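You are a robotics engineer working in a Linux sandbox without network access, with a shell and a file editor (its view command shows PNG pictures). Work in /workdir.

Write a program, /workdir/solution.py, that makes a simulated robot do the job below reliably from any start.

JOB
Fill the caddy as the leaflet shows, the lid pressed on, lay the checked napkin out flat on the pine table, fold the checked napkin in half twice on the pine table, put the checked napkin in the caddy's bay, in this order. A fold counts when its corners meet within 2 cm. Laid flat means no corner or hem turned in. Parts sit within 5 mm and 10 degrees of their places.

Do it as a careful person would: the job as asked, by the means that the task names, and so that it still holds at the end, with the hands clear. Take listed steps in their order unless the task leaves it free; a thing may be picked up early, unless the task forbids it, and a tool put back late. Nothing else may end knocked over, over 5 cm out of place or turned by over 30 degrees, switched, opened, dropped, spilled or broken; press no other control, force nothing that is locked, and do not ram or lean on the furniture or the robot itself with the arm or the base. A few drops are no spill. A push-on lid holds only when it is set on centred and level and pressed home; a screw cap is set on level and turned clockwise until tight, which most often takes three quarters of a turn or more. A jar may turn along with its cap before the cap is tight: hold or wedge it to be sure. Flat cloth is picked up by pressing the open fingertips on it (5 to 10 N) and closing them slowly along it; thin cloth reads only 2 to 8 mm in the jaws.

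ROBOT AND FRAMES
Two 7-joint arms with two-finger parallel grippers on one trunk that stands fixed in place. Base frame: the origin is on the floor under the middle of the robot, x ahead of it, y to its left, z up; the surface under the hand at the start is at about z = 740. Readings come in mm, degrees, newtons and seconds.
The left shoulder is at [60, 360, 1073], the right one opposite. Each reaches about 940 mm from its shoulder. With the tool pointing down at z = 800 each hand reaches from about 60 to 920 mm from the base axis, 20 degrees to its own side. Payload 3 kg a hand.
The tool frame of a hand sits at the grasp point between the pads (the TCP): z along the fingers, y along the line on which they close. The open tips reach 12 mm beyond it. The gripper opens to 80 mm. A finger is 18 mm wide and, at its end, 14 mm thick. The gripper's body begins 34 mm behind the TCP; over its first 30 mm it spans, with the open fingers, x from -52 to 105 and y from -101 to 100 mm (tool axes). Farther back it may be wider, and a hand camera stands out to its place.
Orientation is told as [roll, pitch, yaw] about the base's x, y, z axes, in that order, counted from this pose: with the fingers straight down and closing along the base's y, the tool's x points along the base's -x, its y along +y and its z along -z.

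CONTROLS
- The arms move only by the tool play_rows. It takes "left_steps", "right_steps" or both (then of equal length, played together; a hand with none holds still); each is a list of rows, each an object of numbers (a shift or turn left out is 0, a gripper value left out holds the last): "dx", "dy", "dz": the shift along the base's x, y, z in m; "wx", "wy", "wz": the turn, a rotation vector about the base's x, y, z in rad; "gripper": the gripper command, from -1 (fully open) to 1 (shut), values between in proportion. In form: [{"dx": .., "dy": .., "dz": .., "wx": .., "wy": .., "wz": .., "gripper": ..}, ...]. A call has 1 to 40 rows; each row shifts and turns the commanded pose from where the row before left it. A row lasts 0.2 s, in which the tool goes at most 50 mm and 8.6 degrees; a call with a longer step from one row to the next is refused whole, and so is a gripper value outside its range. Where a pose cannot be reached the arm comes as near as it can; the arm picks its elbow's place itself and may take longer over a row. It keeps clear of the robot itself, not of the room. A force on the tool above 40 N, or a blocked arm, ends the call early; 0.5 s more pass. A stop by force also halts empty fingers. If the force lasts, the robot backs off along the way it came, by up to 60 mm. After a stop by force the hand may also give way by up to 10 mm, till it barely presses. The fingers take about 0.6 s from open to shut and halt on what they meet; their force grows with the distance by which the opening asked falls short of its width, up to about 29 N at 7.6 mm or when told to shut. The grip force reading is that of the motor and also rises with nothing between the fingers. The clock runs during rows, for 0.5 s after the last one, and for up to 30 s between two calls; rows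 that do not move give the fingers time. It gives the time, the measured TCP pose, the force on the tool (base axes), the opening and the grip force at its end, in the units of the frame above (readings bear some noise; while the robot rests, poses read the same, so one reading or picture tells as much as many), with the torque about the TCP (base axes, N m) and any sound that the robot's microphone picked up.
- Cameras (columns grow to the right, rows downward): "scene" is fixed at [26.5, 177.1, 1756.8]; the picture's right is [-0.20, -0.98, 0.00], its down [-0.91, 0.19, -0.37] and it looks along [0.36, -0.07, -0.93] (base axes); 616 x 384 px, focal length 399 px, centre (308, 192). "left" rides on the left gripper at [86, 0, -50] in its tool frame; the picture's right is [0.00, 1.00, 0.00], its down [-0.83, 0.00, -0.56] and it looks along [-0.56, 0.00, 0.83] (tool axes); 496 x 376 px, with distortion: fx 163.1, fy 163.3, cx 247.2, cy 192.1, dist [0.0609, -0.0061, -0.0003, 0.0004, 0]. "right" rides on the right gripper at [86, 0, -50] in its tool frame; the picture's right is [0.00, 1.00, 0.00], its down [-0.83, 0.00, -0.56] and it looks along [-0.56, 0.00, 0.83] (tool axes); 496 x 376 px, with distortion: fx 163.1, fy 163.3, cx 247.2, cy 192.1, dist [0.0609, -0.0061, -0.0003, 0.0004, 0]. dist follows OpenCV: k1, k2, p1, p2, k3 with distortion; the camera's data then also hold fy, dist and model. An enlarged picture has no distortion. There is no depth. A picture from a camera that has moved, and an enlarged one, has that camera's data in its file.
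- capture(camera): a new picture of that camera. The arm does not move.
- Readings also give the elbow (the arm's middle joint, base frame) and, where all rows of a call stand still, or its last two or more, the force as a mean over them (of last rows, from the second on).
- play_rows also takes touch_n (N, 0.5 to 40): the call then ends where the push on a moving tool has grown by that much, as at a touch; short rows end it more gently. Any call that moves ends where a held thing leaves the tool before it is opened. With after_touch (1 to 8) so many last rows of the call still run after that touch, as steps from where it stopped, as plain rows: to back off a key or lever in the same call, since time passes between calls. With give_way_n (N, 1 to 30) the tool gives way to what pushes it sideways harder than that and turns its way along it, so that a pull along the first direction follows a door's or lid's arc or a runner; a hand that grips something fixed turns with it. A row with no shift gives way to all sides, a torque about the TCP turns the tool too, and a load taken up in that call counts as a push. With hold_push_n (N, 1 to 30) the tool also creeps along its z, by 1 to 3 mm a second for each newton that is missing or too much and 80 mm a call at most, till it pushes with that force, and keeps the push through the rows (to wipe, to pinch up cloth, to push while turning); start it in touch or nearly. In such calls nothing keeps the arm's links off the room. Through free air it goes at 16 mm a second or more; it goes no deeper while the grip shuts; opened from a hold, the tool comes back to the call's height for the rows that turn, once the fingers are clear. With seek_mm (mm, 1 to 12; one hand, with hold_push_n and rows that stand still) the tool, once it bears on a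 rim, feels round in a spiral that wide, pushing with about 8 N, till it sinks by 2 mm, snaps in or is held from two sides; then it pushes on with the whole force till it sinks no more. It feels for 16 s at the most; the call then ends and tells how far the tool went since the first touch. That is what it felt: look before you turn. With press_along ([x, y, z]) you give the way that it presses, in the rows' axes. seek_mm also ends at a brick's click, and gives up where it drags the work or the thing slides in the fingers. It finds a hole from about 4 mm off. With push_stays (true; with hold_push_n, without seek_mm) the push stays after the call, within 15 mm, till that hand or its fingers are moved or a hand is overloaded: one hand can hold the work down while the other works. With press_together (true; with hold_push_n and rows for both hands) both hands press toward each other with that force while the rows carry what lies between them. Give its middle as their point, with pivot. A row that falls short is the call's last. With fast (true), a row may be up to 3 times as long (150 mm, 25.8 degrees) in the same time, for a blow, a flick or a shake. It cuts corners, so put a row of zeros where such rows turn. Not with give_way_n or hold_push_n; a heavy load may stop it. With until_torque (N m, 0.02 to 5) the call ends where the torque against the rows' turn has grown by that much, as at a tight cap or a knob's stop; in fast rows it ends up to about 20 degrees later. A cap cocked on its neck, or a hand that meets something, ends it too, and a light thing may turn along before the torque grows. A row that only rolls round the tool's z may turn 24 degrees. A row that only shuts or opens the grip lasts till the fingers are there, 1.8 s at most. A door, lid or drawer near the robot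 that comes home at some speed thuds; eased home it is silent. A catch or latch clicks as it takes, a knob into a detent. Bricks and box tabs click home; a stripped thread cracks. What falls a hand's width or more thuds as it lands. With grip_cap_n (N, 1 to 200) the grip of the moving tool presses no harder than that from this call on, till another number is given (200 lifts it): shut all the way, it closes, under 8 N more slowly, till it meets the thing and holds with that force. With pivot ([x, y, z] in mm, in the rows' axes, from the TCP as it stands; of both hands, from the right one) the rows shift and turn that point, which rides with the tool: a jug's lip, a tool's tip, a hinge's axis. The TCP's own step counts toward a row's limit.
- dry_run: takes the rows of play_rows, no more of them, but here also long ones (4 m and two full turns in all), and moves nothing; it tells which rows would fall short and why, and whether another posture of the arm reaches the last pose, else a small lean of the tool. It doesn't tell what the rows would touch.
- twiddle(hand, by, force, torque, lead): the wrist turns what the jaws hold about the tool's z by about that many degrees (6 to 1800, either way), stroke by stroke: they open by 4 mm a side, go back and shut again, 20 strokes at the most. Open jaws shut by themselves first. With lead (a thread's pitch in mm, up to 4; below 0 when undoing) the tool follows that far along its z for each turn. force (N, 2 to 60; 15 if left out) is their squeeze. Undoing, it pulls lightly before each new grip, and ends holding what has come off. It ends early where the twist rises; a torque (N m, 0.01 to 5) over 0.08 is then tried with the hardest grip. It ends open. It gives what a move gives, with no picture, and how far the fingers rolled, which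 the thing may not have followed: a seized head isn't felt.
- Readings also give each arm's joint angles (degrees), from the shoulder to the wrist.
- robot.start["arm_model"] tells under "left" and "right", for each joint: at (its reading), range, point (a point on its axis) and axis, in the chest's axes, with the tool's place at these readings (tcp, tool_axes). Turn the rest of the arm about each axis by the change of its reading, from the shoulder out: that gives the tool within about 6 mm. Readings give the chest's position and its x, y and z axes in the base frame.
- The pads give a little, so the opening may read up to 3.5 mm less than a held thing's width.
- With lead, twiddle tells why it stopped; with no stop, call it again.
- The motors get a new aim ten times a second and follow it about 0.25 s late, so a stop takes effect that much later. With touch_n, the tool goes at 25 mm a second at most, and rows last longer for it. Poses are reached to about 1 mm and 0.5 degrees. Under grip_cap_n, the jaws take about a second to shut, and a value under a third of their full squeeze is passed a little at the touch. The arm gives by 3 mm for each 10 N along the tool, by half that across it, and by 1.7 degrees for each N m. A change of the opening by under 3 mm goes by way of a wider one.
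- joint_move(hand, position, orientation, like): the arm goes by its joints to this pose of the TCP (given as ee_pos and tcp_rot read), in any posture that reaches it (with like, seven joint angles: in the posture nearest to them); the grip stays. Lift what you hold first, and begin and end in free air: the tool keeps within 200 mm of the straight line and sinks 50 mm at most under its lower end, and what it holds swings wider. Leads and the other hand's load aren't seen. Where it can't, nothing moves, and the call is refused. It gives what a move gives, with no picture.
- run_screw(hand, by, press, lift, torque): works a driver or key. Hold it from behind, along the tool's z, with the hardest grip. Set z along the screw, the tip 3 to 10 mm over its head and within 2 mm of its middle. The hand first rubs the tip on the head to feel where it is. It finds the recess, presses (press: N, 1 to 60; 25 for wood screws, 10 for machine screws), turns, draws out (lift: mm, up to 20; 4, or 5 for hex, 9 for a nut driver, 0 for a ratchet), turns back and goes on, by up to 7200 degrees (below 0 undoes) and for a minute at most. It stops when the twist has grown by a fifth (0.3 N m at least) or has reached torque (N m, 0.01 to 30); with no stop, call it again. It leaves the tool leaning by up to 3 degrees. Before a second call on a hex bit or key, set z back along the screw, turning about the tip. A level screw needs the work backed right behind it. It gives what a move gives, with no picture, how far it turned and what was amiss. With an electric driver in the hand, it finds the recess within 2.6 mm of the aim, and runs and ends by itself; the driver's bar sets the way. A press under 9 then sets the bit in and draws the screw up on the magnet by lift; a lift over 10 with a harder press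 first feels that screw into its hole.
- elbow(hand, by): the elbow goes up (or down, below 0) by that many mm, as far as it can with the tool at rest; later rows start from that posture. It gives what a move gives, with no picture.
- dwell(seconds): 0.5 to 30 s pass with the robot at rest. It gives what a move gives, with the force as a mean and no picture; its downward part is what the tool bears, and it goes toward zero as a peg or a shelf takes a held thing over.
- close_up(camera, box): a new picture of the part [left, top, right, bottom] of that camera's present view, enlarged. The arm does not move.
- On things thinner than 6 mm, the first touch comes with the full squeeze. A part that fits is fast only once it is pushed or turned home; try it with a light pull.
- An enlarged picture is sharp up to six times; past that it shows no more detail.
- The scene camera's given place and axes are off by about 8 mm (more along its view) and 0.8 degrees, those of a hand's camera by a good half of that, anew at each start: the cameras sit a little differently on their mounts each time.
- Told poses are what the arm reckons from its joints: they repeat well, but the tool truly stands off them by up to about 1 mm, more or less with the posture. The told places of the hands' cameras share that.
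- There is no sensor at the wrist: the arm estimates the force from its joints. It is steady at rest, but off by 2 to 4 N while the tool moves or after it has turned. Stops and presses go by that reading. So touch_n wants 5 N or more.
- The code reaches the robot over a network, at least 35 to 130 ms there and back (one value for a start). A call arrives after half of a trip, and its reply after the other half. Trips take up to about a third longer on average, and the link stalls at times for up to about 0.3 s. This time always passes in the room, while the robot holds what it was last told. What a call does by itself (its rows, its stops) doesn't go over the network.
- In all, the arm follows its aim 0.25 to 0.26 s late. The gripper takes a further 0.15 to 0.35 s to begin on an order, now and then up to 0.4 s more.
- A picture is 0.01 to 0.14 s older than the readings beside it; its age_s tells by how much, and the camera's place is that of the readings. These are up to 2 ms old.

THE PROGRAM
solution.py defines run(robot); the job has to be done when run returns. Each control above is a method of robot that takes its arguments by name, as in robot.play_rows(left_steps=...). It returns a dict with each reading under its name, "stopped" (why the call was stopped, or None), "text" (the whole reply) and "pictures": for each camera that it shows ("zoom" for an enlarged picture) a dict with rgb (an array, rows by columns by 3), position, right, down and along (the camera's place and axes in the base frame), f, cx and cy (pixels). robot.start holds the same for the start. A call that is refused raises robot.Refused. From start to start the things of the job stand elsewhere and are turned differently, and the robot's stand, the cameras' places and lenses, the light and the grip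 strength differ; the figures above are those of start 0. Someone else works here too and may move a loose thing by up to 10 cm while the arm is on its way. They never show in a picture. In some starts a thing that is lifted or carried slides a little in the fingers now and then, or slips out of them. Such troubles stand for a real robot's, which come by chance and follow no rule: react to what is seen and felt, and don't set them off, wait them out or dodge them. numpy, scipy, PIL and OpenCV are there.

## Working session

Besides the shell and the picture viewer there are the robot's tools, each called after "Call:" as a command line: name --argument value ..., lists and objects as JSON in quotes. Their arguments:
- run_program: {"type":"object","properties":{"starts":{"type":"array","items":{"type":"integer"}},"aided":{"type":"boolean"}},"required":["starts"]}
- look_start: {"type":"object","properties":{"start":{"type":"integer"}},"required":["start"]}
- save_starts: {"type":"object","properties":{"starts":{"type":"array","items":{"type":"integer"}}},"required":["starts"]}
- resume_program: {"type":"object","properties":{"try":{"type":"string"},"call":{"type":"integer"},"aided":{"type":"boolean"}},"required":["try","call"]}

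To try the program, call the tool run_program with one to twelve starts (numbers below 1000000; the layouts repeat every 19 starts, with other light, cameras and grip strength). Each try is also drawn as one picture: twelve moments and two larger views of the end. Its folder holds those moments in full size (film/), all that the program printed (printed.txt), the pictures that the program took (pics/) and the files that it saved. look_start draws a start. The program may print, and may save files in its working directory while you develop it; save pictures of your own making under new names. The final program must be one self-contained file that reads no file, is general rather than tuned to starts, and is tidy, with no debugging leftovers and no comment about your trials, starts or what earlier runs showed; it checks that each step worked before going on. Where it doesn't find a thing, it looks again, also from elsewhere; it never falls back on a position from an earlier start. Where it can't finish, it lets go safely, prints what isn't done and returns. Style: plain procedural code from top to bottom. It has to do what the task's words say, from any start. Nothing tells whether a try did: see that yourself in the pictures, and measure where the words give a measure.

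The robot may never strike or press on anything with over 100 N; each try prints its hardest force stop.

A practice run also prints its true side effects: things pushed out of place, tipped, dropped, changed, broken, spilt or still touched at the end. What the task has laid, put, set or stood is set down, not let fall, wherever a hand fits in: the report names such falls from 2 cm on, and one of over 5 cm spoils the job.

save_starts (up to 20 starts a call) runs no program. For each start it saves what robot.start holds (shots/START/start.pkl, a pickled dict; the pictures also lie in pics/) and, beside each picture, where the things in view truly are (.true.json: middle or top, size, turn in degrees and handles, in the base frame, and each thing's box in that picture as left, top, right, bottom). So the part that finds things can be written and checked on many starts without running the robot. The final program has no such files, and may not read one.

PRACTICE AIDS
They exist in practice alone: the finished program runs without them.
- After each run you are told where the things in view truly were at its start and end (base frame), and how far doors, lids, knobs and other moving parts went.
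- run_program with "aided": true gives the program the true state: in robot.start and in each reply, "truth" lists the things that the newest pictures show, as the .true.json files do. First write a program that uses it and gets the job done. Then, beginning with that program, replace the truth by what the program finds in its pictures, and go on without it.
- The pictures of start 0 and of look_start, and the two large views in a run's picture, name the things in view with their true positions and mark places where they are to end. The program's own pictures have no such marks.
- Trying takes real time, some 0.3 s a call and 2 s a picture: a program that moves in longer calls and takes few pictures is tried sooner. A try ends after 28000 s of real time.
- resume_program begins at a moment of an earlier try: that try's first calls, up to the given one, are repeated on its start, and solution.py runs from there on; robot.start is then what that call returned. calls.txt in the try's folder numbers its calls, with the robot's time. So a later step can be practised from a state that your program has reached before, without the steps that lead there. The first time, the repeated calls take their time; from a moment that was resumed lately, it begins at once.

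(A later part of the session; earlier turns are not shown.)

```bash
cd /workdir && cat f/60_fill.py
```

```text
# ---------------------------------------------------------------- filling the caddy

PARTS = (*SHAKERS, 'pot', 'lid')
WELL_FLOOR = TABLE + 6
LID_OVERLAP = 8.0
GRIP_HEIGHT = dict.fromkeys(SHAKERS, 50.0) | {'pot': 37.0, 'lid': 27.0}
GRIP_WIDTH = dict.fromkeys(SHAKERS, 32.0) | {'pot': 42.0, 'lid': 15.0}


def wells_middle():
    return at_height(from_frame([WELLS['pot'][0], 0.0], state['caddy']), WELL_TOP)


def free_wells():
    return tuple(name for name in WELLS if name not in state['placed'])


def seat(name):
    """Where the part's base belongs."""
    if name == 'lid':
        return seat('pot') + (HEIGHT['pot'] - LID_OVERLAP) * UP
    return at_height(from_frame(WELLS[name][:2], state['caddy']), WELL_FLOOR)


def known_parts():
    return state['loose'] | {name: (seat(name), UP) for name in state['placed']}


def find_caddy(hand):
    """Look for the caddy from above, from one place after another."""
    for eye in ((460, -110, 1100), (460, 130, 1100), (460, -330, 1100), (640, -110, 1110)):
        turned = tool(0 if hand == 'right' else -40, 20 if eye[0] < 600 else 0)
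        go(way_to(hand, eye - turned @ CAMERA_ON_TOOL, turned))
        caddy, match = spot_caddy(wide_view(hand), free_wells())
        log('spot caddy', caddy, match)  #D
        if match > 0.38:
            state['caddy'] = caddy
            return
    raise GiveUp('the caddy was not found')


def calibrate(hand):
    """See the wells from three sides, and fit both the caddy's place and how the camera sits on its mount."""
    make_room_for(hand)
    sides = {'right': ((-55, 330, 22), (10, 170, 12), (95, 220, 25)), 'left': ((-45, 330, 32), (5, 220, 35), (55, 260, 40))}
    for attempt in range(3):
        if attempt or 'caddy' not in state:
            find_caddy(hand)
        middle, views = wells_middle(), []
        for swing, distance, slant in sides[hand]:
            go(way_to(hand, *viewpoint(hand, middle, bearing(hand, middle) + swing, distance, slant), 80))
            views.append(close_view(hand, middle, 125))
        guesses = [spot_caddy(view, free_wells(), state['caddy'])[0] for view in views]
        caddy, share = fit_caddy(views, guesses, free_wells(), calibrate=True)
        log('calibrated', hand, caddy, share, state['mount'][hand])  #D
        keep('cal', views=views)  #D
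        if share > 0.4:
            state['caddy'], state['wood'][hand] = caddy, wood_colour(views, caddy)
            return
        state['mount'][hand] = np.zeros(6)
    raise GiveUp(f'the {hand} camera could not be set right on the caddy')


def confirm_caddy(hand, guess):
    """Refine the caddy's place from where the hand is; tells whether it is about there."""
    view = close_view(hand, at_height(from_frame([WELLS['pot'][0], 0.0], guess), WELL_TOP), 130)
    caddy, share = fit_caddy([view], [guess], free_wells())
    log('confirm', caddy - state['caddy'], share)  #D
    keep('re', views=[view])  #D
    if share > 0.3:
        state['caddy'] = caddy
    return share > 0.3


def refind_caddy(hand):
    """Look at the caddy from above, and find it anew if it has been moved."""
    for swing in (0, 40, -40):
        middle = (at_height(state['caddy'], WELL_TOP) + wells_middle()) / 2
        go(way_to(hand, *viewpoint(hand, middle, bearing(hand, middle) + swing, 330, 22), clear=TABLE + 160))
        if confirm_caddy(hand, state['caddy']) or confirm_caddy(hand, spot_caddy(wide_view(hand), free_wells(), state['caddy'])[0]):
            return
    raise GiveUp('the caddy was not found again')


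def survey(thorough, shun):
    """Find the parts that are not yet in the caddy, from a row of places, or two rows if thorough."""
    hand, views = 'right', []
    make_room_for(hand)
    if thorough:
        refind_caddy(hand)
    middle = state['caddy'][:2]
    for reach_out, pitch in ((60, 5), (-160, 15))[not thorough:]:
        for side in sorted((-190, 0, 190), key=lambda side: side * (middle[1] - position(hand)[1])):
            eye = np.array([max(middle[0] + reach_out, 340), middle[1] + side, 1080])
            go(way_to(hand, eye - tool(0, pitch) @ CAMERA_ON_TOOL, tool(0, pitch), 80))
            views += [as_view(call('close_up', camera=hand, box=box)['pictures']['zoom'], hand)
                      for box in ([0, 20, 290, 240], [206, 20, 496, 240])]
    keep('survey', views=views)  #D
    state['survey'] = views
    state['loose'] = spot_parts(views, [name for name in PARTS if name not in state['placed']], middle,
                                [seat(name) for name in state['placed']] + shun)
    for name, pose in state['loose'].items(): log('survey', name, *pose)  #D


def is_part(views, name, base, axis, least, sunk=0.0):
    """Whether the views show this part at this pose, rather than nothing or another shaker."""
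    scores = {other: part_scores(views, other, base[None], axis[None], 2.0, sunk)[0]
              for other in (SHAKERS if name in SHAKERS else [name])}
    log('   is', name, np.array(list(scores.values())))  #D
    return scores[name] > max(least, max(scores.values()) - 0.1) and base[2] > TABLE - 5


def inspect(hand, name, base, axis):
    """Look at a part closely from two sides; gives the views and the part's pose."""
    middle, views = middle_of(name, base, axis), []
    facing, now = bearing(hand, middle), heading(orientation(hand)[:, 1]) - 90
    for swing in sorted((-40, 40), key=lambda swing: abs(wrap(facing + swing - now))):
        go(way_to(hand, *viewpoint(hand, middle, facing + swing, 215, 33), 80))
        views.append(close_view(hand, middle, 62))
    fits = part_candidates(views, name, floor_grid(middle[:2] - 48, middle[:2] + 49, 4.0))
    base, axis, _ = max(fits + [fit_part(views, name, base, axis, 5.0, 1.5)],
                        key=lambda fit: fit[2] - 0.003 * np.linalg.norm(middle_of(name, *fit[:2]) - middle))
    base, axis, _ = fit_part(views, name, base, axis, 2.5, 0.6)
    log('inspect', name, base, axis, _)  #D
    keep('insp', views=views, name=name, base=base, axis=axis)  #D
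    return views, base, axis


def hand_points(gap):
    """Points on the fingers, and points under the gripper's body, in the tool's axes."""
    fingers = [(x, side * (gap / 2 + out * (14 + (12 - z) / 4)), z)
               for x in (-9, 0, 9) for side in (-1, 1) for out in (0, 0.5, 1) for z in (12, 0, -12, -24)]
    body = [(x, y, z) for x in np.linspace(-52, 105, 12) for y in np.linspace(-101, 101, 15) for z in (-34, -64)]
    return np.array(fingers), np.array(body)


def clearance(points, ignore=()):
    """The least distance from these points to the table, the caddy and the parts."""
    local = to_frame(points, state['caddy'])
    wall = np.abs((np.abs(local - BAY) - 107.5).max(1)) - 3.5
    block = np.maximum((np.abs(local) - CADDY_HALF).max(1), local[:, 0] + 75)
    gaps = [points[:, 2] - TABLE, np.maximum(wall, points[:, 2] - TABLE - 30), np.maximum(block, points[:, 2] - WELL_TOP)]
    for name, (base, axis) in known_parts().items():
        if name not in ignore:
            rise = (points - base) @ axis
            away = np.linalg.norm(points - base - rise[:, None] * axis, axis=1)
            gaps.append(np.maximum(away - CYLINDER[name][0], np.abs(rise - HEIGHT[name] / 2) - HEIGHT[name] / 2))
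    return np.min(gaps)


def cloth_under(points):
    """The share of these places that the survey shows covered by the napkin's red checks."""
    layers = [(view, *sample(view, project(view, at_height(points, TABLE + 20)[None]))) for view in state['survey']]
    return min((likeness(colour, view['hand'])['red'].mean() for view, colour, inside in layers if inside.all()), default=0.0)


def grip_point(name, base, axis, turned):
    """Where the tool takes the part; one that lies is taken a little above its axis."""
    return base + GRIP_HEIGHT[name] * axis - turned[:, 2] * (4 if axis[2] < 0.6 else 0)


def holds_for(hand, name, base, axis, lean=None):
    """Clear ways to hold the part at this pose, the easiest first: (cost, place, orientation).

    The lean is the angle between the tool and the part's axis, about the line on which the fingers close;
    it is given for a part that is already held."""
    leans = [lean] if lean is not None else (0, 10, -10, 20, -20) if axis[2] >= 0.6 else (75, 70, 80) if name in SHAKERS else (65, 68)
    along_axis = Rotation.align_vectors([axis], [UP])[0].as_matrix()
    fingers, body = hand_points(GRIP_WIDTH[name] + (22 if lean is None else 10))
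    holds = []
    for angle in leans:
        for yaw in range(0, 360, 5 if axis[2] < 0.6 else 10):
            turned = along_axis @ tool(yaw, angle)
            place = grip_point(name, base, axis, turned)
            spots = place + np.concatenate([fingers, body]) @ turned.T
            room = clearance(spots, {name})
            if room > 1 and turned[2, 2] < -0.15:
                ease = abs(wrap(heading(turned[:, 1]) - 90 - bearing(hand, place)))
                holds.append((2 * reach_strain(hand, place, turned) + 1.5 * abs(angle - leans[0]) + 0.1 * ease
                              + 4 * max(0, 12 - room) + 60 * cloth_under(spots[:len(fingers)]), place, turned))
    return sorted((hold for hold in holds if hold[0] < 200), key=lambda hold: hold[0])


def reachable_hold(hand, holds):
    for cost, place, turned in holds[:40]:
        if in_reach(way_to(hand, place + 70 * UP, turned) + [{hand: (place - 4 * UP,)}]):
            log('   hold', hand, cost, turned[:, 2])  #D
            return turned
    return None


def hands_for(name):
    """The hands that have a clear hold on the part, and if possible also at its seat; the right one is preferred."""
    holds = {hand: holds_for(hand, name, *state['loose'][name]) for hand in HANDS}
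    hands = sorted((hand for hand in HANDS if holds[hand]), key=lambda hand: holds[hand][0][0] + 20 * (hand == 'left'))
    return [hand for hand in hands if holds_for(hand, name, seat(name), UP)] or hands


def grips(hand, name):
    return abs(opening(hand) - GRIP_WIDTH[name] + 0.5) < 4


def pick_part(hand, name):
    """Take the part from where it was seen; tells whether the hand holds it."""
    make_room_for(hand)
    views, base, axis = inspect(hand, name, *state['loose'].pop(name))
    if not is_part(views, name, base, axis, 0.45):
        return False
    turned = reachable_hold(hand, holds_for(hand, name, base, axis))
    if turned is None:
        state['loose'][name] = (base, axis)
        return False
    gap, back = GRIP_WIDTH[name] + 22, -turned[:, 2]
    if not travel(hand, grip_point(name, base, axis, turned) + 48 * back, turned, 80):
        return False
    views.append(close_view(hand, middle_of(name, base, axis), 50))
    keep('fin', views=views, name=name, base=base, axis=axis)  #D
    log('   still', part_scores(views[-1:], name, base[None], axis[None], 2.5)[0])  #D
    if part_scores(views[-1:], name, base[None], axis[None], 2.5)[0] < 0.35:
        return False
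    base, axis, _ = fit_pose(views, name, base, axis, 1.5, 0.0 if axis[2] > 0.9999 else 2.0, 0.6)
    log('final', name, base, axis, _)  #D
    state['near'] = min(state['near'], middle_of(name, base, axis)[0])
    place = grip_point(name, base, axis, turned)
    go([{hand: (None, None, gap)}, {hand: (place + 28 * back, turned)}], step=12)
    move(hand, place, turned, touch_n=8)
    if np.linalg.norm(position(hand) - place) < 6:
        set_gap([hand], 0)
        if grips(hand, name):
            state['held'] = ((base - position(hand)) @ orientation(hand) * [1, 0, 1], unit(axis @ orientation(hand) * [1, 0, 1]))
            return True
        set_gap([hand], gap)
    move(hand, position(hand) + 60 * back, step=20)
    return False


def check_grip(hand, name):
    """See whether the held part has slid in the fingers, and if so note where it is now."""
    place, turned = position(hand), orientation(hand)
    base, axis = state['held']
    view = close_view(hand, place + turned @ middle_of(name, base, axis), 55)
    view.update(told=((view['told'][0] - place) @ turned, view['told'][1] @ turned), floor=-np.inf)
    before = part_scores([view], name, base[None], axis[None], 1.5)[0]
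    base, axis, score = fit_pose([view], name, base, axis, np.array([2.0, 0.3, 5.0]), np.array([0.0, 4.0, 0.0]), 0.8)
    log('grip', name, before, score, base - state['held'][0], axis - state['held'][1])  #D
    keep('held', views=[view], name=name)  #D
    if score > before + 0.08 and np.linalg.norm(base - state['held'][0]) > 4:
        state['held'] = (base, axis)


def carry_height(name, start, end):
    """How high the held part's base must be to pass over all that lies between two places."""
    way = np.linspace(start[:2], end[:2], 30)
    tops = [base[2] + HEIGHT[other] for other, (base, _) in known_parts().items()
            if np.linalg.norm(way - base[:2], axis=1).min() < 65]
    return max(tops + [TABLE + 30]) + 12


def carry(hand, name, target):
    """Bring the held part, upright, over the target; gives the tool's orientation there, or None."""
    lean = np.degrees(np.arctan2(state['held'][1][0], -state['held'][1][2]))
    turned = reachable_hold(hand, holds_for(hand, name, target, UP, lean)) if grips(hand, name) else None
    if turned is None:
        return None
    slant = max(abs(lean), np.degrees(np.arccos(min(1.0, -orientation(hand)[2, 2]))))
    height = carry_height(name, position(hand), target) + GRIP_HEIGHT[name] + 1.2 * max(0, slant - 15)
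    arrived = (move(hand, at_height(position(hand), max(height, position(hand)[2])), step=20)
               and go(way_to(hand, at_height(target - turned @ state['held'][0], height), turned, clear=height), step=30))
    return turned if arrived and grips(hand, name) else None


def lower_part(hand, name, target, turned, depth):
    """Lower the held part onto the target, which lies this deep in its hole; tells whether it got there."""
    place = target - turned @ state['held'][0]
    move(hand, place + (depth + 14) * UP, turned, step=20)
    move(hand, place + (depth + 13) * UP, turned)
    move(hand, place - 8 * UP, turned, touch_n=7)
    if depth and grips(hand, name) and position(hand)[2] > place[2] + 3.5 and 'snap' not in state['reading']['text']:
        call('play_rows', **{hand + '_steps': [row()] * 5}, press_along=[0, 0, -1], seek_mm=4, hold_push_n=25 if name == 'lid' else 10)
    log('lowered', name, position(hand) - place)  #D
    if grips(hand, name) and position(hand)[2] < place[2] + (6 if depth > LID_OVERLAP else 14):
        return True
    move(hand, position(hand) + 30 * UP, step=15)
    return False


def let_go(hand, name):
    set_gap([hand], GRIP_WIDTH[name] + 10)
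    clear = position(hand) - 45 * orientation(hand)[:, 2]
    go([{hand: (clear,)}, {hand: (clear + 25 * UP, None, 80)}], step=20)


def seat_part(hand, name):
    """Carry the held part to its seat, set it in and let go; tells whether that was done."""
    for _ in range(3):
        turned = carry(hand, name, seat(name))
        if turned is None:
            return False
        if not confirm_caddy(hand, state['caddy']):
            refind_caddy(hand)
            continue
        if name != 'lid':
            check_grip(hand, name)
        if lower_part(hand, name, seat(name), turned, LID_OVERLAP if name == 'lid' else WELL_TOP - WELL_FLOOR):
            let_go(hand, name)
            return True
    return False


def free_spots():
    """Places in the bay and beside the caddy, the freest first. A lying part needs more room round it than one that stands."""
    spots = [at_height(from_frame(BAY + (10, side), state['caddy']), WELL_FLOOR) for side in (0, 60, -60)]
    spots += [at_height(state['caddy'][:2] + way, TABLE) for way in ((0, -220), (200, -60), (-120, -220))]
    return sorted(spots, key=lambda spot: sum(max(0, (170 if axis[2] < 0.6 else 55) - np.linalg.norm((middle_of(name, base, axis) - spot)[:2]))
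                                              for name, (base, axis) in known_parts().items()))


def lay_aside(hand, turned):
    """Lay what the hand holds down at a free place."""
    spot = free_spots()[0]
    move(hand, at_height(position(hand), max(TABLE + 140, position(hand)[2])), step=20)
    go(way_to(hand, spot + 75 * UP, turned, clear=TABLE + 140), step=30)
    move(hand, spot + 14 * UP, touch_n=7)
    release([hand], opening(hand) + 14)


def stand_aside(hand, name):
    """Stand the held part where it can be taken afresh, or else lay it there."""
    taken_with = orientation(hand)
    for spot in free_spots()[:4]:
        turned = carry(hand, name, spot)
        if turned is not None and lower_part(hand, name, spot, turned, 0):
            state['loose'][name] = (spot, UP)
            return let_go(hand, name)
    if grips(hand, name):
        lay_aside(hand, taken_with)


def press_lid(hand):
    """Press on the knob with shut fingers; tells whether the lid then stands as low as when it is home."""
    home = seat('lid') + (HEIGHT['lid'] + 12) * UP
    turned = reachable_hold(hand, holds_for(hand, 'lid', seat('lid'), UP))
    if turned is None or not go([{hand: (home + 30 * UP, turned, 0)}, {hand: (home + 18 * UP,)}], step=20):
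        return False
    if not move(hand, home - 6 * UP, touch_n=6) or state['reading']['stopped']:
        call('play_rows', **{hand + '_steps': [row()] * 8}, press_along=[0, 0, -1], hold_push_n=25)
    height = position(hand)[2] - home[2]
    log('lid height', height)  #D
    go([{hand: (home + 40 * UP,)}, {hand: (home + 70 * UP, None, 80)}], step=20)
    return abs(height) < 3.5


def sits_right(hand, name):
    """Whether the part is seen upright in its well, from where the hand is or else from two sides."""
    sunk = WELL_TOP - WELL_FLOOR
    return (is_part([close_view(hand, seat(name) + 0.7 * HEIGHT[name] * UP, 50)], name, seat(name), UP, 0.45, sunk)
            or is_part(inspect(hand, name, seat(name), UP)[0], name, seat(name), UP, 0.4, sunk))


def clear_round(name):
    """Move the nearest other loose part out of the gripper's way; tells whether one stood close."""
    middle = middle_of(name, *state['loose'][name])
    gaps = {other: np.linalg.norm(middle_of(other, *pose) - middle) for other, pose in state['loose'].items() if other != name}
    other = min((other for other in gaps if gaps[other] < 140 and hands_for(other)), key=gaps.get, default=None)
    hand = other and hands_for(other)[0]
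    if other and pick_part(hand, other):
        stand_aside(hand, other)
    return other is not None


def shift_lying(name):
    """Take a part that lies by a wall across its flank or by its two ends, and lay it where there is room round it."""
    base, axis = state['loose'].pop(name)
    ways = [(share, quarter, 2 * CYLINDER[name][0] + 15) for share in (0.5, 0.3, 0.7) for quarter in (0, 180)]
    ways += [(0.5, quarter, HEIGHT[name] + 15) for quarter in (-90, 90)]
    for rise, (share, quarter, gap), hand in itertools.product((4, 10, 18), ways, HANDS[::-1]):
        place, turned = base + share * HEIGHT[name] * axis + rise * UP, tool(heading(axis) + quarter)
        if ((rise < 12 or quarter % 180) and reach_strain(hand, place, turned) < 15
                and clearance(place + np.concatenate(hand_points(gap)) @ turned.T) > 0.5):
            log('shift', hand, rise, share, quarter)  #D
            make_room_for(hand)
            if travel(hand, place + 50 * UP, turned, gap):
                move(hand, place, touch_n=8)
                set_gap([hand], 0)
                turns = [tool(yaw + quarter) for yaw in (180, 135, 225, 90, 270)]
                lay_aside(hand, min(turns, key=lambda turned: reach_strain(hand, free_spots()[0], turned)))
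            return


def fill_caddy():
    state['near'] = state['caddy'][0] - 190
    for name in PARTS:
        shun = []
        for attempt in range(10):
            if name not in state['loose']:
                survey(attempt > 1, shun if attempt % 2 == 0 else [])
            last_seen = middle_of(name, *state['loose'].setdefault(name, (seat(name), UP)))
            hands = hands_for(name)
            if not hands:
                if not clear_round(name):
                    shift_lying(name)
                continue
            hand = hands[attempt // 3 % len(hands)]
            if not pick_part(hand, name):
                shun = [last_seen]
            elif not seat_part(hand, name):
                stand_aside(hand, name)
            elif press_lid(hand) if name == 'lid' else sits_right(hand, name):
                state['placed'].append(name)
                break
        else:
            raise GiveUp(f'the {name} is not in its place in the caddy')
```

```bash
cd /workdir && for r in 212 219 221; do echo == $r; grep -v '  #[0-9]' runs/067_start$r/log.txt | cut -c1-130 | grep -v "elbow\|  hold \|dry" | head -90; done
```

```text
== 212
   3.2 spot caddy [496.0,-140.3,90.0] 0.66
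  12.3 calibrated right [495.82,-141.47,89.62] 0.93 [1.16,0.3,-2.3,-0.19,0.08,0.2]
  24.9 calibrated left [496.62,-140.69,89.62] 0.99 [-4.32,-1.91,-1.83,-0.01,-0.1,-0.09]
  37.0    cand pot [319.19,-25.18,752.9] [0.0,0.0,1.0] 0.85
  37.0    cand lid [265.7,-231.24,748.0] [-0.39,-0.02,0.92] 0.82
  37.0    cand lid [322.18,-24.59,781.42] [-0.57,-0.39,0.72] 0.66
  37.0    cand pot [340.94,-24.48,782.0] [-0.99,-0.13,0.05] 0.59
  37.0    cand pot [298.33,-30.19,783.54] [0.99,0.15,-0.03] 0.58
  37.0    cand chili [323.07,65.26,740.82] [0.0,0.0,1.0] 0.58
  37.0    cand pepper [337.1,-219.81,751.27] [0.0,0.0,1.0] 0.57
  37.0    cand salt [392.26,60.38,740.59] [0.0,0.0,1.0] 0.54
  37.0    cand salt [357.78,-228.64,756.32] [-0.34,0.15,0.93] 0.52
  37.0    cand salt [445.48,71.59,753.32] [-0.97,-0.21,0.13] 0.34
  37.0    cand salt [436.96,60.11,754.67] [-1.0,0.03,0.0] 0.3
  37.0    cand chili [337.11,-219.68,751.36] [0.0,0.0,1.0] 0.28
  37.0 survey pot [319.19,-25.18,752.9] [0.0,0.0,1.0]
  37.0 survey lid [265.7,-231.24,748.0] [-0.39,-0.02,0.92]
  37.0 survey chili [323.07,65.26,740.82] [0.0,0.0,1.0]
  37.0 survey pepper [337.1,-219.81,751.27] [0.0,0.0,1.0]
  37.0 survey salt [392.26,60.38,740.59] [0.0,0.0,1.0]
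  50.8 inspect salt [391.72,60.78,740.01] [0.0,0.0,1.0] 0.52
  50.8    is salt [0.51,0.23,0.2]
  55.0    still 0.51
  55.0 final salt [391.72,60.84,739.51] [0.0,0.0,1.0] 0.53
  64.4 confirm [-0.12,-0.57,-0.03] 0.55
  64.4 grip salt 0.49 0.66 [0.62,-0.75,-2.91] [0.03,0.0,0.0]
  68.4 lowered salt [0.04,0.26,-0.49]
  71.4    is salt [0.73,0.33,0.33]
  76.0 inspect pepper [338.82,-220.59,752.24] [0.0,0.0,1.0] 0.64
  76.0    is pepper [0.39,0.66,0.31]
  79.0    still 0.64
  79.0 final pepper [338.81,-220.55,752.26] [0.0,0.0,1.0] 0.64
  88.2 confirm [-0.36,0.08,0.03] 0.83
  88.2 grip pepper 0.69 0.71 [1.57,0.19,-2.0] [-0.01,0.0,-0.0]
  92.5 lowered pepper [-0.68,0.05,0.36]
  95.3    is pepper [0.36,0.7,0.36]
 100.8 inspect chili [322.37,64.7,739.59] [0.0,0.0,1.0] 0.54
 100.8    is chili [0.22,0.22,0.55]
 103.8    still 0.4
 103.8 final chili [322.37,64.81,739.21] [0.0,0.0,1.0] 0.49
 118.3    cand pot [311.19,-25.57,752.88] [0.0,0.0,1.0] 0.85
 118.3    cand lid [264.79,-231.26,747.76] [-0.32,-0.03,0.95] 0.81
 118.3    cand lid [313.58,-24.81,779.81] [-0.56,-0.3,0.77] 0.68
 118.3    cand pot [332.85,-24.73,781.49] [-0.99,-0.17,0.03] 0.62
 118.3    cand pot [290.6,-30.97,781.95] [0.99,0.11,-0.04] 0.61
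 118.3    cand chili [380.53,-49.88,761.3] [-0.82,-0.54,0.17] 0.49
 118.3    cand chili [380.61,-49.93,761.45] [-0.82,-0.54,0.16] 0.49
 118.3    cand chili [328.13,-85.3,769.32] [0.82,0.58,-0.05] 0.47
 118.3    cand chili [518.43,-255.25,758.81] [0.37,0.12,0.92] 0.28
 118.3 survey pot [311.19,-25.57,752.88] [0.0,0.0,1.0]
 118.3 survey lid [264.79,-231.26,747.76] [-0.32,-0.03,0.95]
 118.3 survey chili [380.53,-49.88,761.3] [-0.82,-0.54,0.17]
 129.7 inspect pot [310.78,-26.1,752.38] [0.0,0.0,1.0] 0.9
 129.7    is pot [0.95]
 131.8    still 0.96
 131.8 final pot [310.78,-26.1,752.37] [0.0,0.0,1.0] 0.93
 144.7 lowered pot [-0.55,-0.14,0.47]
 152.7 inspect chili [326.22,-86.85,768.41] [0.81,0.58,0.01] 0.44
 152.7    is chili [0.17,0.16,0.46]
 158.2    still 0.65
 158.2 final chili [325.92,-86.88,768.85] [0.81,0.58,-0.0] 0.5
 168.8 confirm [-0.3,-0.32,-0.01] 0.92
 181.1    cand pot [557.06,-95.98,748.42] [0.0,0.0,1.0] 0.86
 181.1    cand lid [264.75,-231.11,748.45] [-0.3,-0.05,0.95] 0.81
 181.1    cand lid [559.11,-94.36,775.99] [-0.72,-0.16,0.68] 0.62
 181.1    cand pot [535.41,-98.25,770.08] [0.99,0.13,-0.01] 0.56
 181.1    cand chili [380.33,-49.6,761.73] [-0.82,-0.54,0.19] 0.52
 181.1    cand chili [328.04,-85.64,769.57] [0.81,0.58,-0.05] 0.49
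 181.1    cand pot [545.3,-112.96,767.75] [0.52,0.85,0.05] 0.46
 181.1 survey pot [557.06,-95.98,748.42] [0.0,0.0,1.0]
 181.1 survey lid [264.75,-231.11,748.45] [-0.3,-0.05,0.95]
 181.1 survey chili [380.33,-49.6,761.73] [-0.82,-0.54,0.19]
 197.5 inspect chili [379.13,-46.41,773.62] [-0.83,-0.55,0.05] 0.53
 197.5    is chili [0.2,0.2,0.55]
 202.8    still 0.27
 210.6 confirm [-0.02,0.12,0.02] 0.92
 223.5    cand pot [557.03,-95.6,747.19] [0.0,0.0,1.0] 0.85
 223.5    cand lid [265.5,-231.13,747.67] [-0.39,-0.0,0.92] 0.81
 223.5    cand lid [556.72,-93.17,764.03] [-0.27,-0.78,0.56] 0.57
 223.5    cand pot [536.02,-96.53,765.91] [1.0,0.05,0.05] 0.56
 223.5    cand chili [379.0,-48.05,760.96] [-0.8,-0.58,0.17] 0.5
 223.5    cand chili [329.11,-84.48,768.59] [0.81,0.58,-0.08] 0.48
 223.5    cand pot [546.08,-113.14,768.46] [0.49,0.87,0.02] 0.48
 223.5 survey pot [557.03,-95.6,747.19] [0.0,0.0,1.0]
 223.5 survey lid [265.5,-231.13,747.67] [-0.39,-0.0,0.92]
 241.2 inspect chili [523.31,-252.38,746.91] [0.0,0.0,1.0] 0.27
 241.2    is chili [0.28,0.67,0.28]
 249.4 confirm [-0.06,-0.29,-0.01] 0.91
 261.8    cand pot [556.72,-95.42,747.02] [0.0,0.0,1.0] 0.87
 261.8    cand lid [265.57,-231.02,747.82] [-0.37,-0.03,0.93] 0.79
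== 219
   4.1 spot caddy [544.0,-203.4,93.0] 0.62
  13.1 calibrated right [541.22,-201.93,92.29] 0.89 [1.23,-4.29,5.5,0.1,0.08,0.1]
  25.7 calibrated left [540.48,-201.83,92.62] 0.97 [-3.07,-6.67,-12.71,0.58,-0.66,-0.07]
  37.7    cand lid [338.73,-207.1,753.82] [0.0,0.0,1.0] 0.86
  37.7    cand pot [369.1,-398.36,741.09] [0.0,0.0,1.0] 0.78
  37.7    cand salt [365.31,-9.11,760.06] [-0.04,1.0,-0.07] 0.71
  37.7    cand salt [365.17,-9.19,760.09] [-0.03,1.0,-0.07] 0.71
  37.7    cand chili [420.25,22.75,740.54] [0.0,0.0,1.0] 0.69
  37.7    cand pepper [309.94,-310.45,740.29] [0.0,0.0,1.0] 0.6
  37.7    cand salt [364.93,6.92,741.97] [0.0,0.0,1.0] 0.57
  37.7    cand pot [358.84,-211.91,758.8] [-0.97,0.22,-0.0] 0.56
  37.7    cand pot [317.92,-206.99,758.36] [1.0,-0.02,0.05] 0.54
  37.7    cand pot [317.96,-207.45,758.35] [1.0,0.0,0.05] 0.54
  37.7    cand salt [363.95,2.79,746.59] [0.03,0.54,0.84] 0.51
  37.7    cand pepper [397.01,28.69,747.55] [0.4,-0.1,0.91] 0.45
  37.7    cand pepper [363.56,26.76,743.48] [0.05,-0.35,0.94] 0.44
  37.7 survey lid [338.73,-207.1,753.82] [0.0,0.0,1.0]
  37.7 survey pot [369.1,-398.36,741.09] [0.0,0.0,1.0]
  37.7 survey salt [365.31,-9.11,760.06] [-0.04,1.0,-0.07]
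  37.7 survey chili [420.25,22.75,740.54] [0.0,0.0,1.0]
  37.7 survey pepper [309.94,-310.45,740.29] [0.0,0.0,1.0]
  55.9 inspect salt [367.16,-8.71,756.32] [-0.05,1.0,-0.0] 0.6
  55.9    is salt [0.62,0.26,0.27]
  67.6 inspect chili [422.29,22.47,738.2] [0.0,0.0,1.0] 0.62
  67.6    is chili [0.26,0.26,0.63]
  72.0    still 0.52
  72.0 final chili [422.22,22.68,738.49] [0.0,0.0,1.0] 0.57
  85.1 lowered chili [0.1,0.64,-1.31]
  97.3 inspect salt [366.93,-8.76,756.13] [-0.04,1.0,0.01] 0.6
  97.3    is salt [0.62,0.26,0.26]
  99.9    still 0.5
  99.9 final salt [366.91,-9.05,756.02] [-0.04,1.0,-0.01] 0.57
 122.0 confirm [0.38,0.13,-0.29] 0.99
 134.3    cand lid [338.31,-207.57,753.57] [0.0,0.0,1.0] 0.88
 134.3    cand pot [368.23,-397.9,746.43] [0.0,0.0,1.0] 0.81
 134.3    cand chili [542.82,-155.36,746.87] [0.0,0.0,1.0] 0.7
 134.3    cand pepper [310.02,-310.82,739.99] [0.0,0.0,1.0] 0.62
 134.3    cand salt [478.19,-209.65,765.24] [0.01,0.99,-0.15] 0.59
 134.3    cand salt [478.47,-209.56,765.14] [0.01,0.99,-0.15] 0.58
 134.3    cand pot [358.69,-212.56,758.99] [-0.98,0.22,-0.01] 0.55
 134.3    cand pot [318.64,-208.36,759.18] [1.0,0.04,0.02] 0.55
 134.3    cand pot [370.02,-379.52,759.72] [-0.09,-0.99,0.08] 0.5
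 134.3    cand lid [366.87,-400.28,767.32] [-0.14,-0.43,0.89] 0.46
 134.3    cand salt [482.11,-163.33,752.34] [-0.28,-0.5,0.82] 0.41
 134.3    cand pepper [449.13,-189.72,743.54] [0.34,0.2,0.92] 0.41
 134.3    cand salt [751.73,-31.65,740.74] [0.0,0.0,1.0] 0.36
 134.3 survey lid [338.31,-207.57,753.57] [0.0,0.0,1.0]
 134.3 survey pot [368.23,-397.9,746.43] [0.0,0.0,1.0]
 134.3 survey chili [542.82,-155.36,746.87] [0.0,0.0,1.0]
 134.3 survey pepper [310.02,-310.82,739.99] [0.0,0.0,1.0]
 134.3 survey salt [478.19,-209.65,765.24] [0.01,0.99,-0.15]
 155.1 inspect chili [544.29,-155.7,745.5] [0.0,0.0,1.0] 0.81
 155.1    is chili [0.31,0.31,0.83]
 158.2    still 0.82
 158.2 final chili [544.3,-155.77,745.87] [0.0,0.0,1.0] 0.81
 171.6 lowered chili [0.64,0.39,-0.03]
 174.9 shift right 4 0.5 0
 198.6 confirm [-0.32,0.33,0.06] 1.0
 209.6    cand lid [338.9,-207.81,754.99] [0.0,0.0,1.0] 0.89
 209.6    cand pot [368.46,-398.62,744.65] [0.0,0.0,1.0] 0.81
 209.6    cand pepper [309.89,-310.8,741.06] [0.0,0.0,1.0] 0.65
 209.6    cand chili [541.35,-421.11,739.66] [0.0,0.0,1.0] 0.62
 209.6    cand lid [368.84,-400.79,754.83] [-0.56,0.32,0.76] 0.57
 209.6    cand pot [359.22,-212.13,760.11] [-0.97,0.23,0.01] 0.57
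 209.6    cand salt [569.74,-156.04,764.12] [-1.0,0.0,-0.0] 0.56
 209.6    cand salt [569.76,-155.84,764.03] [-1.0,-0.0,-0.0] 0.56
 209.6    cand pot [319.19,-209.79,761.08] [0.99,0.11,0.01] 0.55
 209.6    cand pot [370.02,-378.29,761.99] [-0.07,-1.0,0.03] 0.52
 209.6    cand salt [751.84,-32.49,740.03] [0.0,0.0,1.0] 0.35
 209.6    cand salt [795.48,146.1,736.99] [0.0,0.0,1.0] 0.22
 209.6 survey lid [338.9,-207.81,754.99] [0.0,0.0,1.0]
 209.6 survey pot [368.46,-398.62,744.65] [0.0,0.0,1.0]
 209.6 survey pepper [309.89,-310.8,741.06] [0.0,0.0,1.0]
 209.6 survey chili [541.35,-421.11,739.66] [0.0,0.0,1.0]
 209.6 survey salt [569.74,-156.04,764.12] [-1.0,0.0,-0.0]
 231.6 inspect salt [571.38,-156.03,762.18] [-1.0,-0.01,-0.02] 0.52
 231.6    is salt [0.53,0.23,0.23]
 236.4    still 0.49
 236.4 final salt [571.13,-155.91,762.57] [-1.0,-0.01,-0.02] 0.52
 253.8 lowered salt [-0.51,-0.99,-0.24]
 270.4 inspect salt [500.36,-155.12,745.3] [0.0,0.0,1.0] 0.73
 270.4    is salt [0.74,0.32,0.32]
 273.5    still 0.72
 273.5 final salt [500.29,-154.96,745.8] [0.0,0.0,1.0] 0.72
 282.1 confirm [-2.93,4.72,3.02] 0.18
 284.0 confirm [-1.77,5.99,2.92] 0.34
 287.2 confirm [0.82,-0.95,0.18] 0.19
 289.8 confirm [1.12,0.23,0.01] 0.37
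 293.8 confirm [-1.56,-1.62,0.38] 0.17
 295.6 confirm [-0.9,0.37,0.05] 0.36
== 221
   2.9 spot caddy [596.0,-36.0,90.0] 0.58
  11.9 calibrated right [593.28,-41.22,91.63] 0.95 [-1.66,0.18,-2.06,-0.18,0.33,0.96]
  24.8 calibrated left [594.74,-42.43,91.19] 0.98 [3.01,3.01,-0.67,-0.17,-0.44,0.16]
  39.0    cand pot [398.72,-28.45,753.33] [0.0,0.0,1.0] 0.79
  39.0    cand pepper [365.88,109.56,739.19] [0.0,0.0,1.0] 0.77
  39.0    cand chili [449.35,180.8,738.73] [0.0,0.0,1.0] 0.75
  39.0    cand lid [432.61,-105.59,755.06] [0.0,0.0,1.0] 0.75
  39.0    cand salt [418.06,-239.76,743.81] [0.0,0.0,1.0] 0.71
  39.0    cand lid [398.55,-28.02,777.13] [-0.61,0.24,0.76] 0.63
  39.0    cand salt [358.03,130.23,743.86] [0.13,-0.34,0.93] 0.55
  39.0    cand pot [412.5,-108.76,757.73] [0.96,0.21,0.17] 0.54
  39.0    cand pot [451.49,-108.13,760.79] [-0.97,0.23,-0.06] 0.51
  39.0    cand pepper [416.91,-239.49,736.98] [0.0,0.0,1.0] 0.47
  39.0    cand pot [423.0,-103.37,747.95] [0.51,-0.0,0.86] 0.45
  39.0 survey pot [398.72,-28.45,753.33] [0.0,0.0,1.0]
  39.0 survey pepper [365.88,109.56,739.19] [0.0,0.0,1.0]
  39.0 survey chili [449.35,180.8,738.73] [0.0,0.0,1.0]
  39.0 survey lid [432.61,-105.59,755.06] [0.0,0.0,1.0]
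  39.0 survey salt [418.06,-239.76,743.81] [0.0,0.0,1.0]
  54.4 inspect salt [417.03,-239.26,739.99] [0.0,0.0,1.0] 0.77
  54.4    is salt [0.77,0.4,0.35]
  57.3    still 0.81
  57.3 final salt [416.94,-238.97,739.99] [0.0,0.0,1.0] 0.78
  66.5 confirm [-1.22,0.61,0.37] 0.58
  66.5 grip salt 0.6 0.69 [0.61,0.71,-2.86] [0.06,0.0,0.0]
  70.7 lowered salt [-0.57,0.31,0.09]
  73.7    is salt [0.86,0.39,0.39]
  79.7 inspect pepper [367.02,112.24,739.53] [0.0,0.0,1.0] 0.85
  79.7    is pepper [0.39,0.87,0.37]
  82.7    still 0.86
  82.7 final pepper [366.9,112.43,739.86] [0.0,0.0,1.0] 0.83
  93.0 confirm [-0.19,0.5,0.04] 0.8
  93.0 grip pepper 0.57 0.59 [-0.27,-0.12,-1.36] [0.03,0.0,0.0]
  97.5 lowered pepper [0.51,-0.48,-0.14]
 100.3    is pepper [0.34,0.74,0.34]
 106.0 inspect chili [450.94,181.89,739.46] [0.0,0.0,1.0] 0.78
 106.0    is chili [0.31,0.31,0.8]
 109.2    still 0.73
 109.2 final chili [450.73,182.12,739.87] [0.0,0.0,1.0] 0.75
 119.0 confirm [0.32,0.43,0.0] 0.9
 119.0 grip chili 0.67 0.7 [-0.09,0.92,-1.61] [0.03,0.0,0.0]
 123.9 lowered chili [-0.24,-0.58,-0.23]
 127.4    is chili [0.31,0.31,0.8]
 132.4 inspect pot [398.65,-27.33,751.63] [0.0,0.0,1.0] 0.85
 132.4    is pot [0.88]
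 135.4    still 0.92
 135.4 final pot [398.61,-27.17,753.0] [0.0,0.0,1.0] 0.86
 145.2 confirm [0.83,0.2,-0.4] 0.57
 145.2 grip pot 0.84 0.86 [-1.56,-0.08,2.09] [0.03,0.0,0.0]
 149.6 lowered pot [-0.66,-0.6,1.1]
 153.2    is pot [0.96]
 158.4 inspect lid [431.78,-106.05,757.59] [-0.46,0.2,0.86] 0.75
 158.4    is lid [0.8]
 161.4    still 0.72
 161.4 final lid [432.3,-106.05,757.82] [-0.49,0.17,0.86] 0.7
 175.3    cand lid [435.07,-103.46,753.97] [0.0,0.0,1.0] 0.79
 175.3    cand lid [520.66,-152.4,774.51] [0.63,-0.13,0.76] 0.66
 175.3 survey lid [435.07,-103.46,753.97] [0.0,0.0,1.0]
 181.9 inspect lid [434.69,-103.76,757.16] [-0.46,0.18,0.87] 0.74
 181.9    is lid [0.79]
 184.7    still 0.69
 184.7 final lid [435.14,-103.88,758.08] [-0.49,0.13,0.86] 0.7
 194.6 confirm [-0.24,-0.68,0.39] 0.9
 205.9    cand lid [438.98,-101.82,754.6] [0.0,0.0,1.0] 0.78
 205.9    cand lid [520.23,-153.31,775.7] [0.62,-0.16,0.77] 0.65
 212.6 inspect lid [519.12,-154.43,772.32] [0.59,0.21,0.78] 0.51
 212.6    is lid [0.55]
 212.6 shift right 4 0.5 0
 236.6 confirm [-0.26,0.46,0.0] 0.89
 248.0    cand lid [439.23,-101.66,754.92] [0.0,0.0,1.0] 0.77
 248.0    cand lid [598.04,3.57,769.22] [-0.64,0.07,0.76] 0.57
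 248.0 survey lid [439.23,-101.66,754.92] [0.0,0.0,1.0]
 261.8 inspect lid [438.66,-102.21,751.75] [0.0,0.0,1.0] 0.87
 261.8    is lid [0.84]
 264.7    still 0.84
 264.7 final lid [438.85,-102.21,751.4] [0.0,0.0,1.0] 0.86
 272.9 confirm [2.77,1.56,-1.41] 0.46
 276.7 lowered lid [0.19,-0.17,-8.4]
 283.5 lid height -6.3
 292.3 confirm [-2.5,-2.18,1.42] 0.92
 303.7    cand lid [520.82,-149.99,765.99] [-0.23,-0.1,0.97] 0.75
 303.7    cand lid [597.89,2.7,765.63] [-0.54,0.49,0.69] 0.59
 303.7 survey lid [597.89,2.7,765.63] [-0.54,0.49,0.69]
 315.2 inspect lid [600.79,3.9,764.09] [-0.78,0.39,0.49] 0.59
 315.2    is lid [0.62]
 318.0    still 0.5
 318.0 final lid [600.56,3.89,764.67] [-0.76,0.4,0.51] 0.53
 330.8 confirm [-0.46,0.42,0.01] 0.88
 342.2    cand lid [520.92,-149.85,764.91] [-0.26,-0.12,0.96] 0.73
 342.2    cand lid [597.6,3.21,766.2] [-0.54,0.48,0.69] 0.59
```

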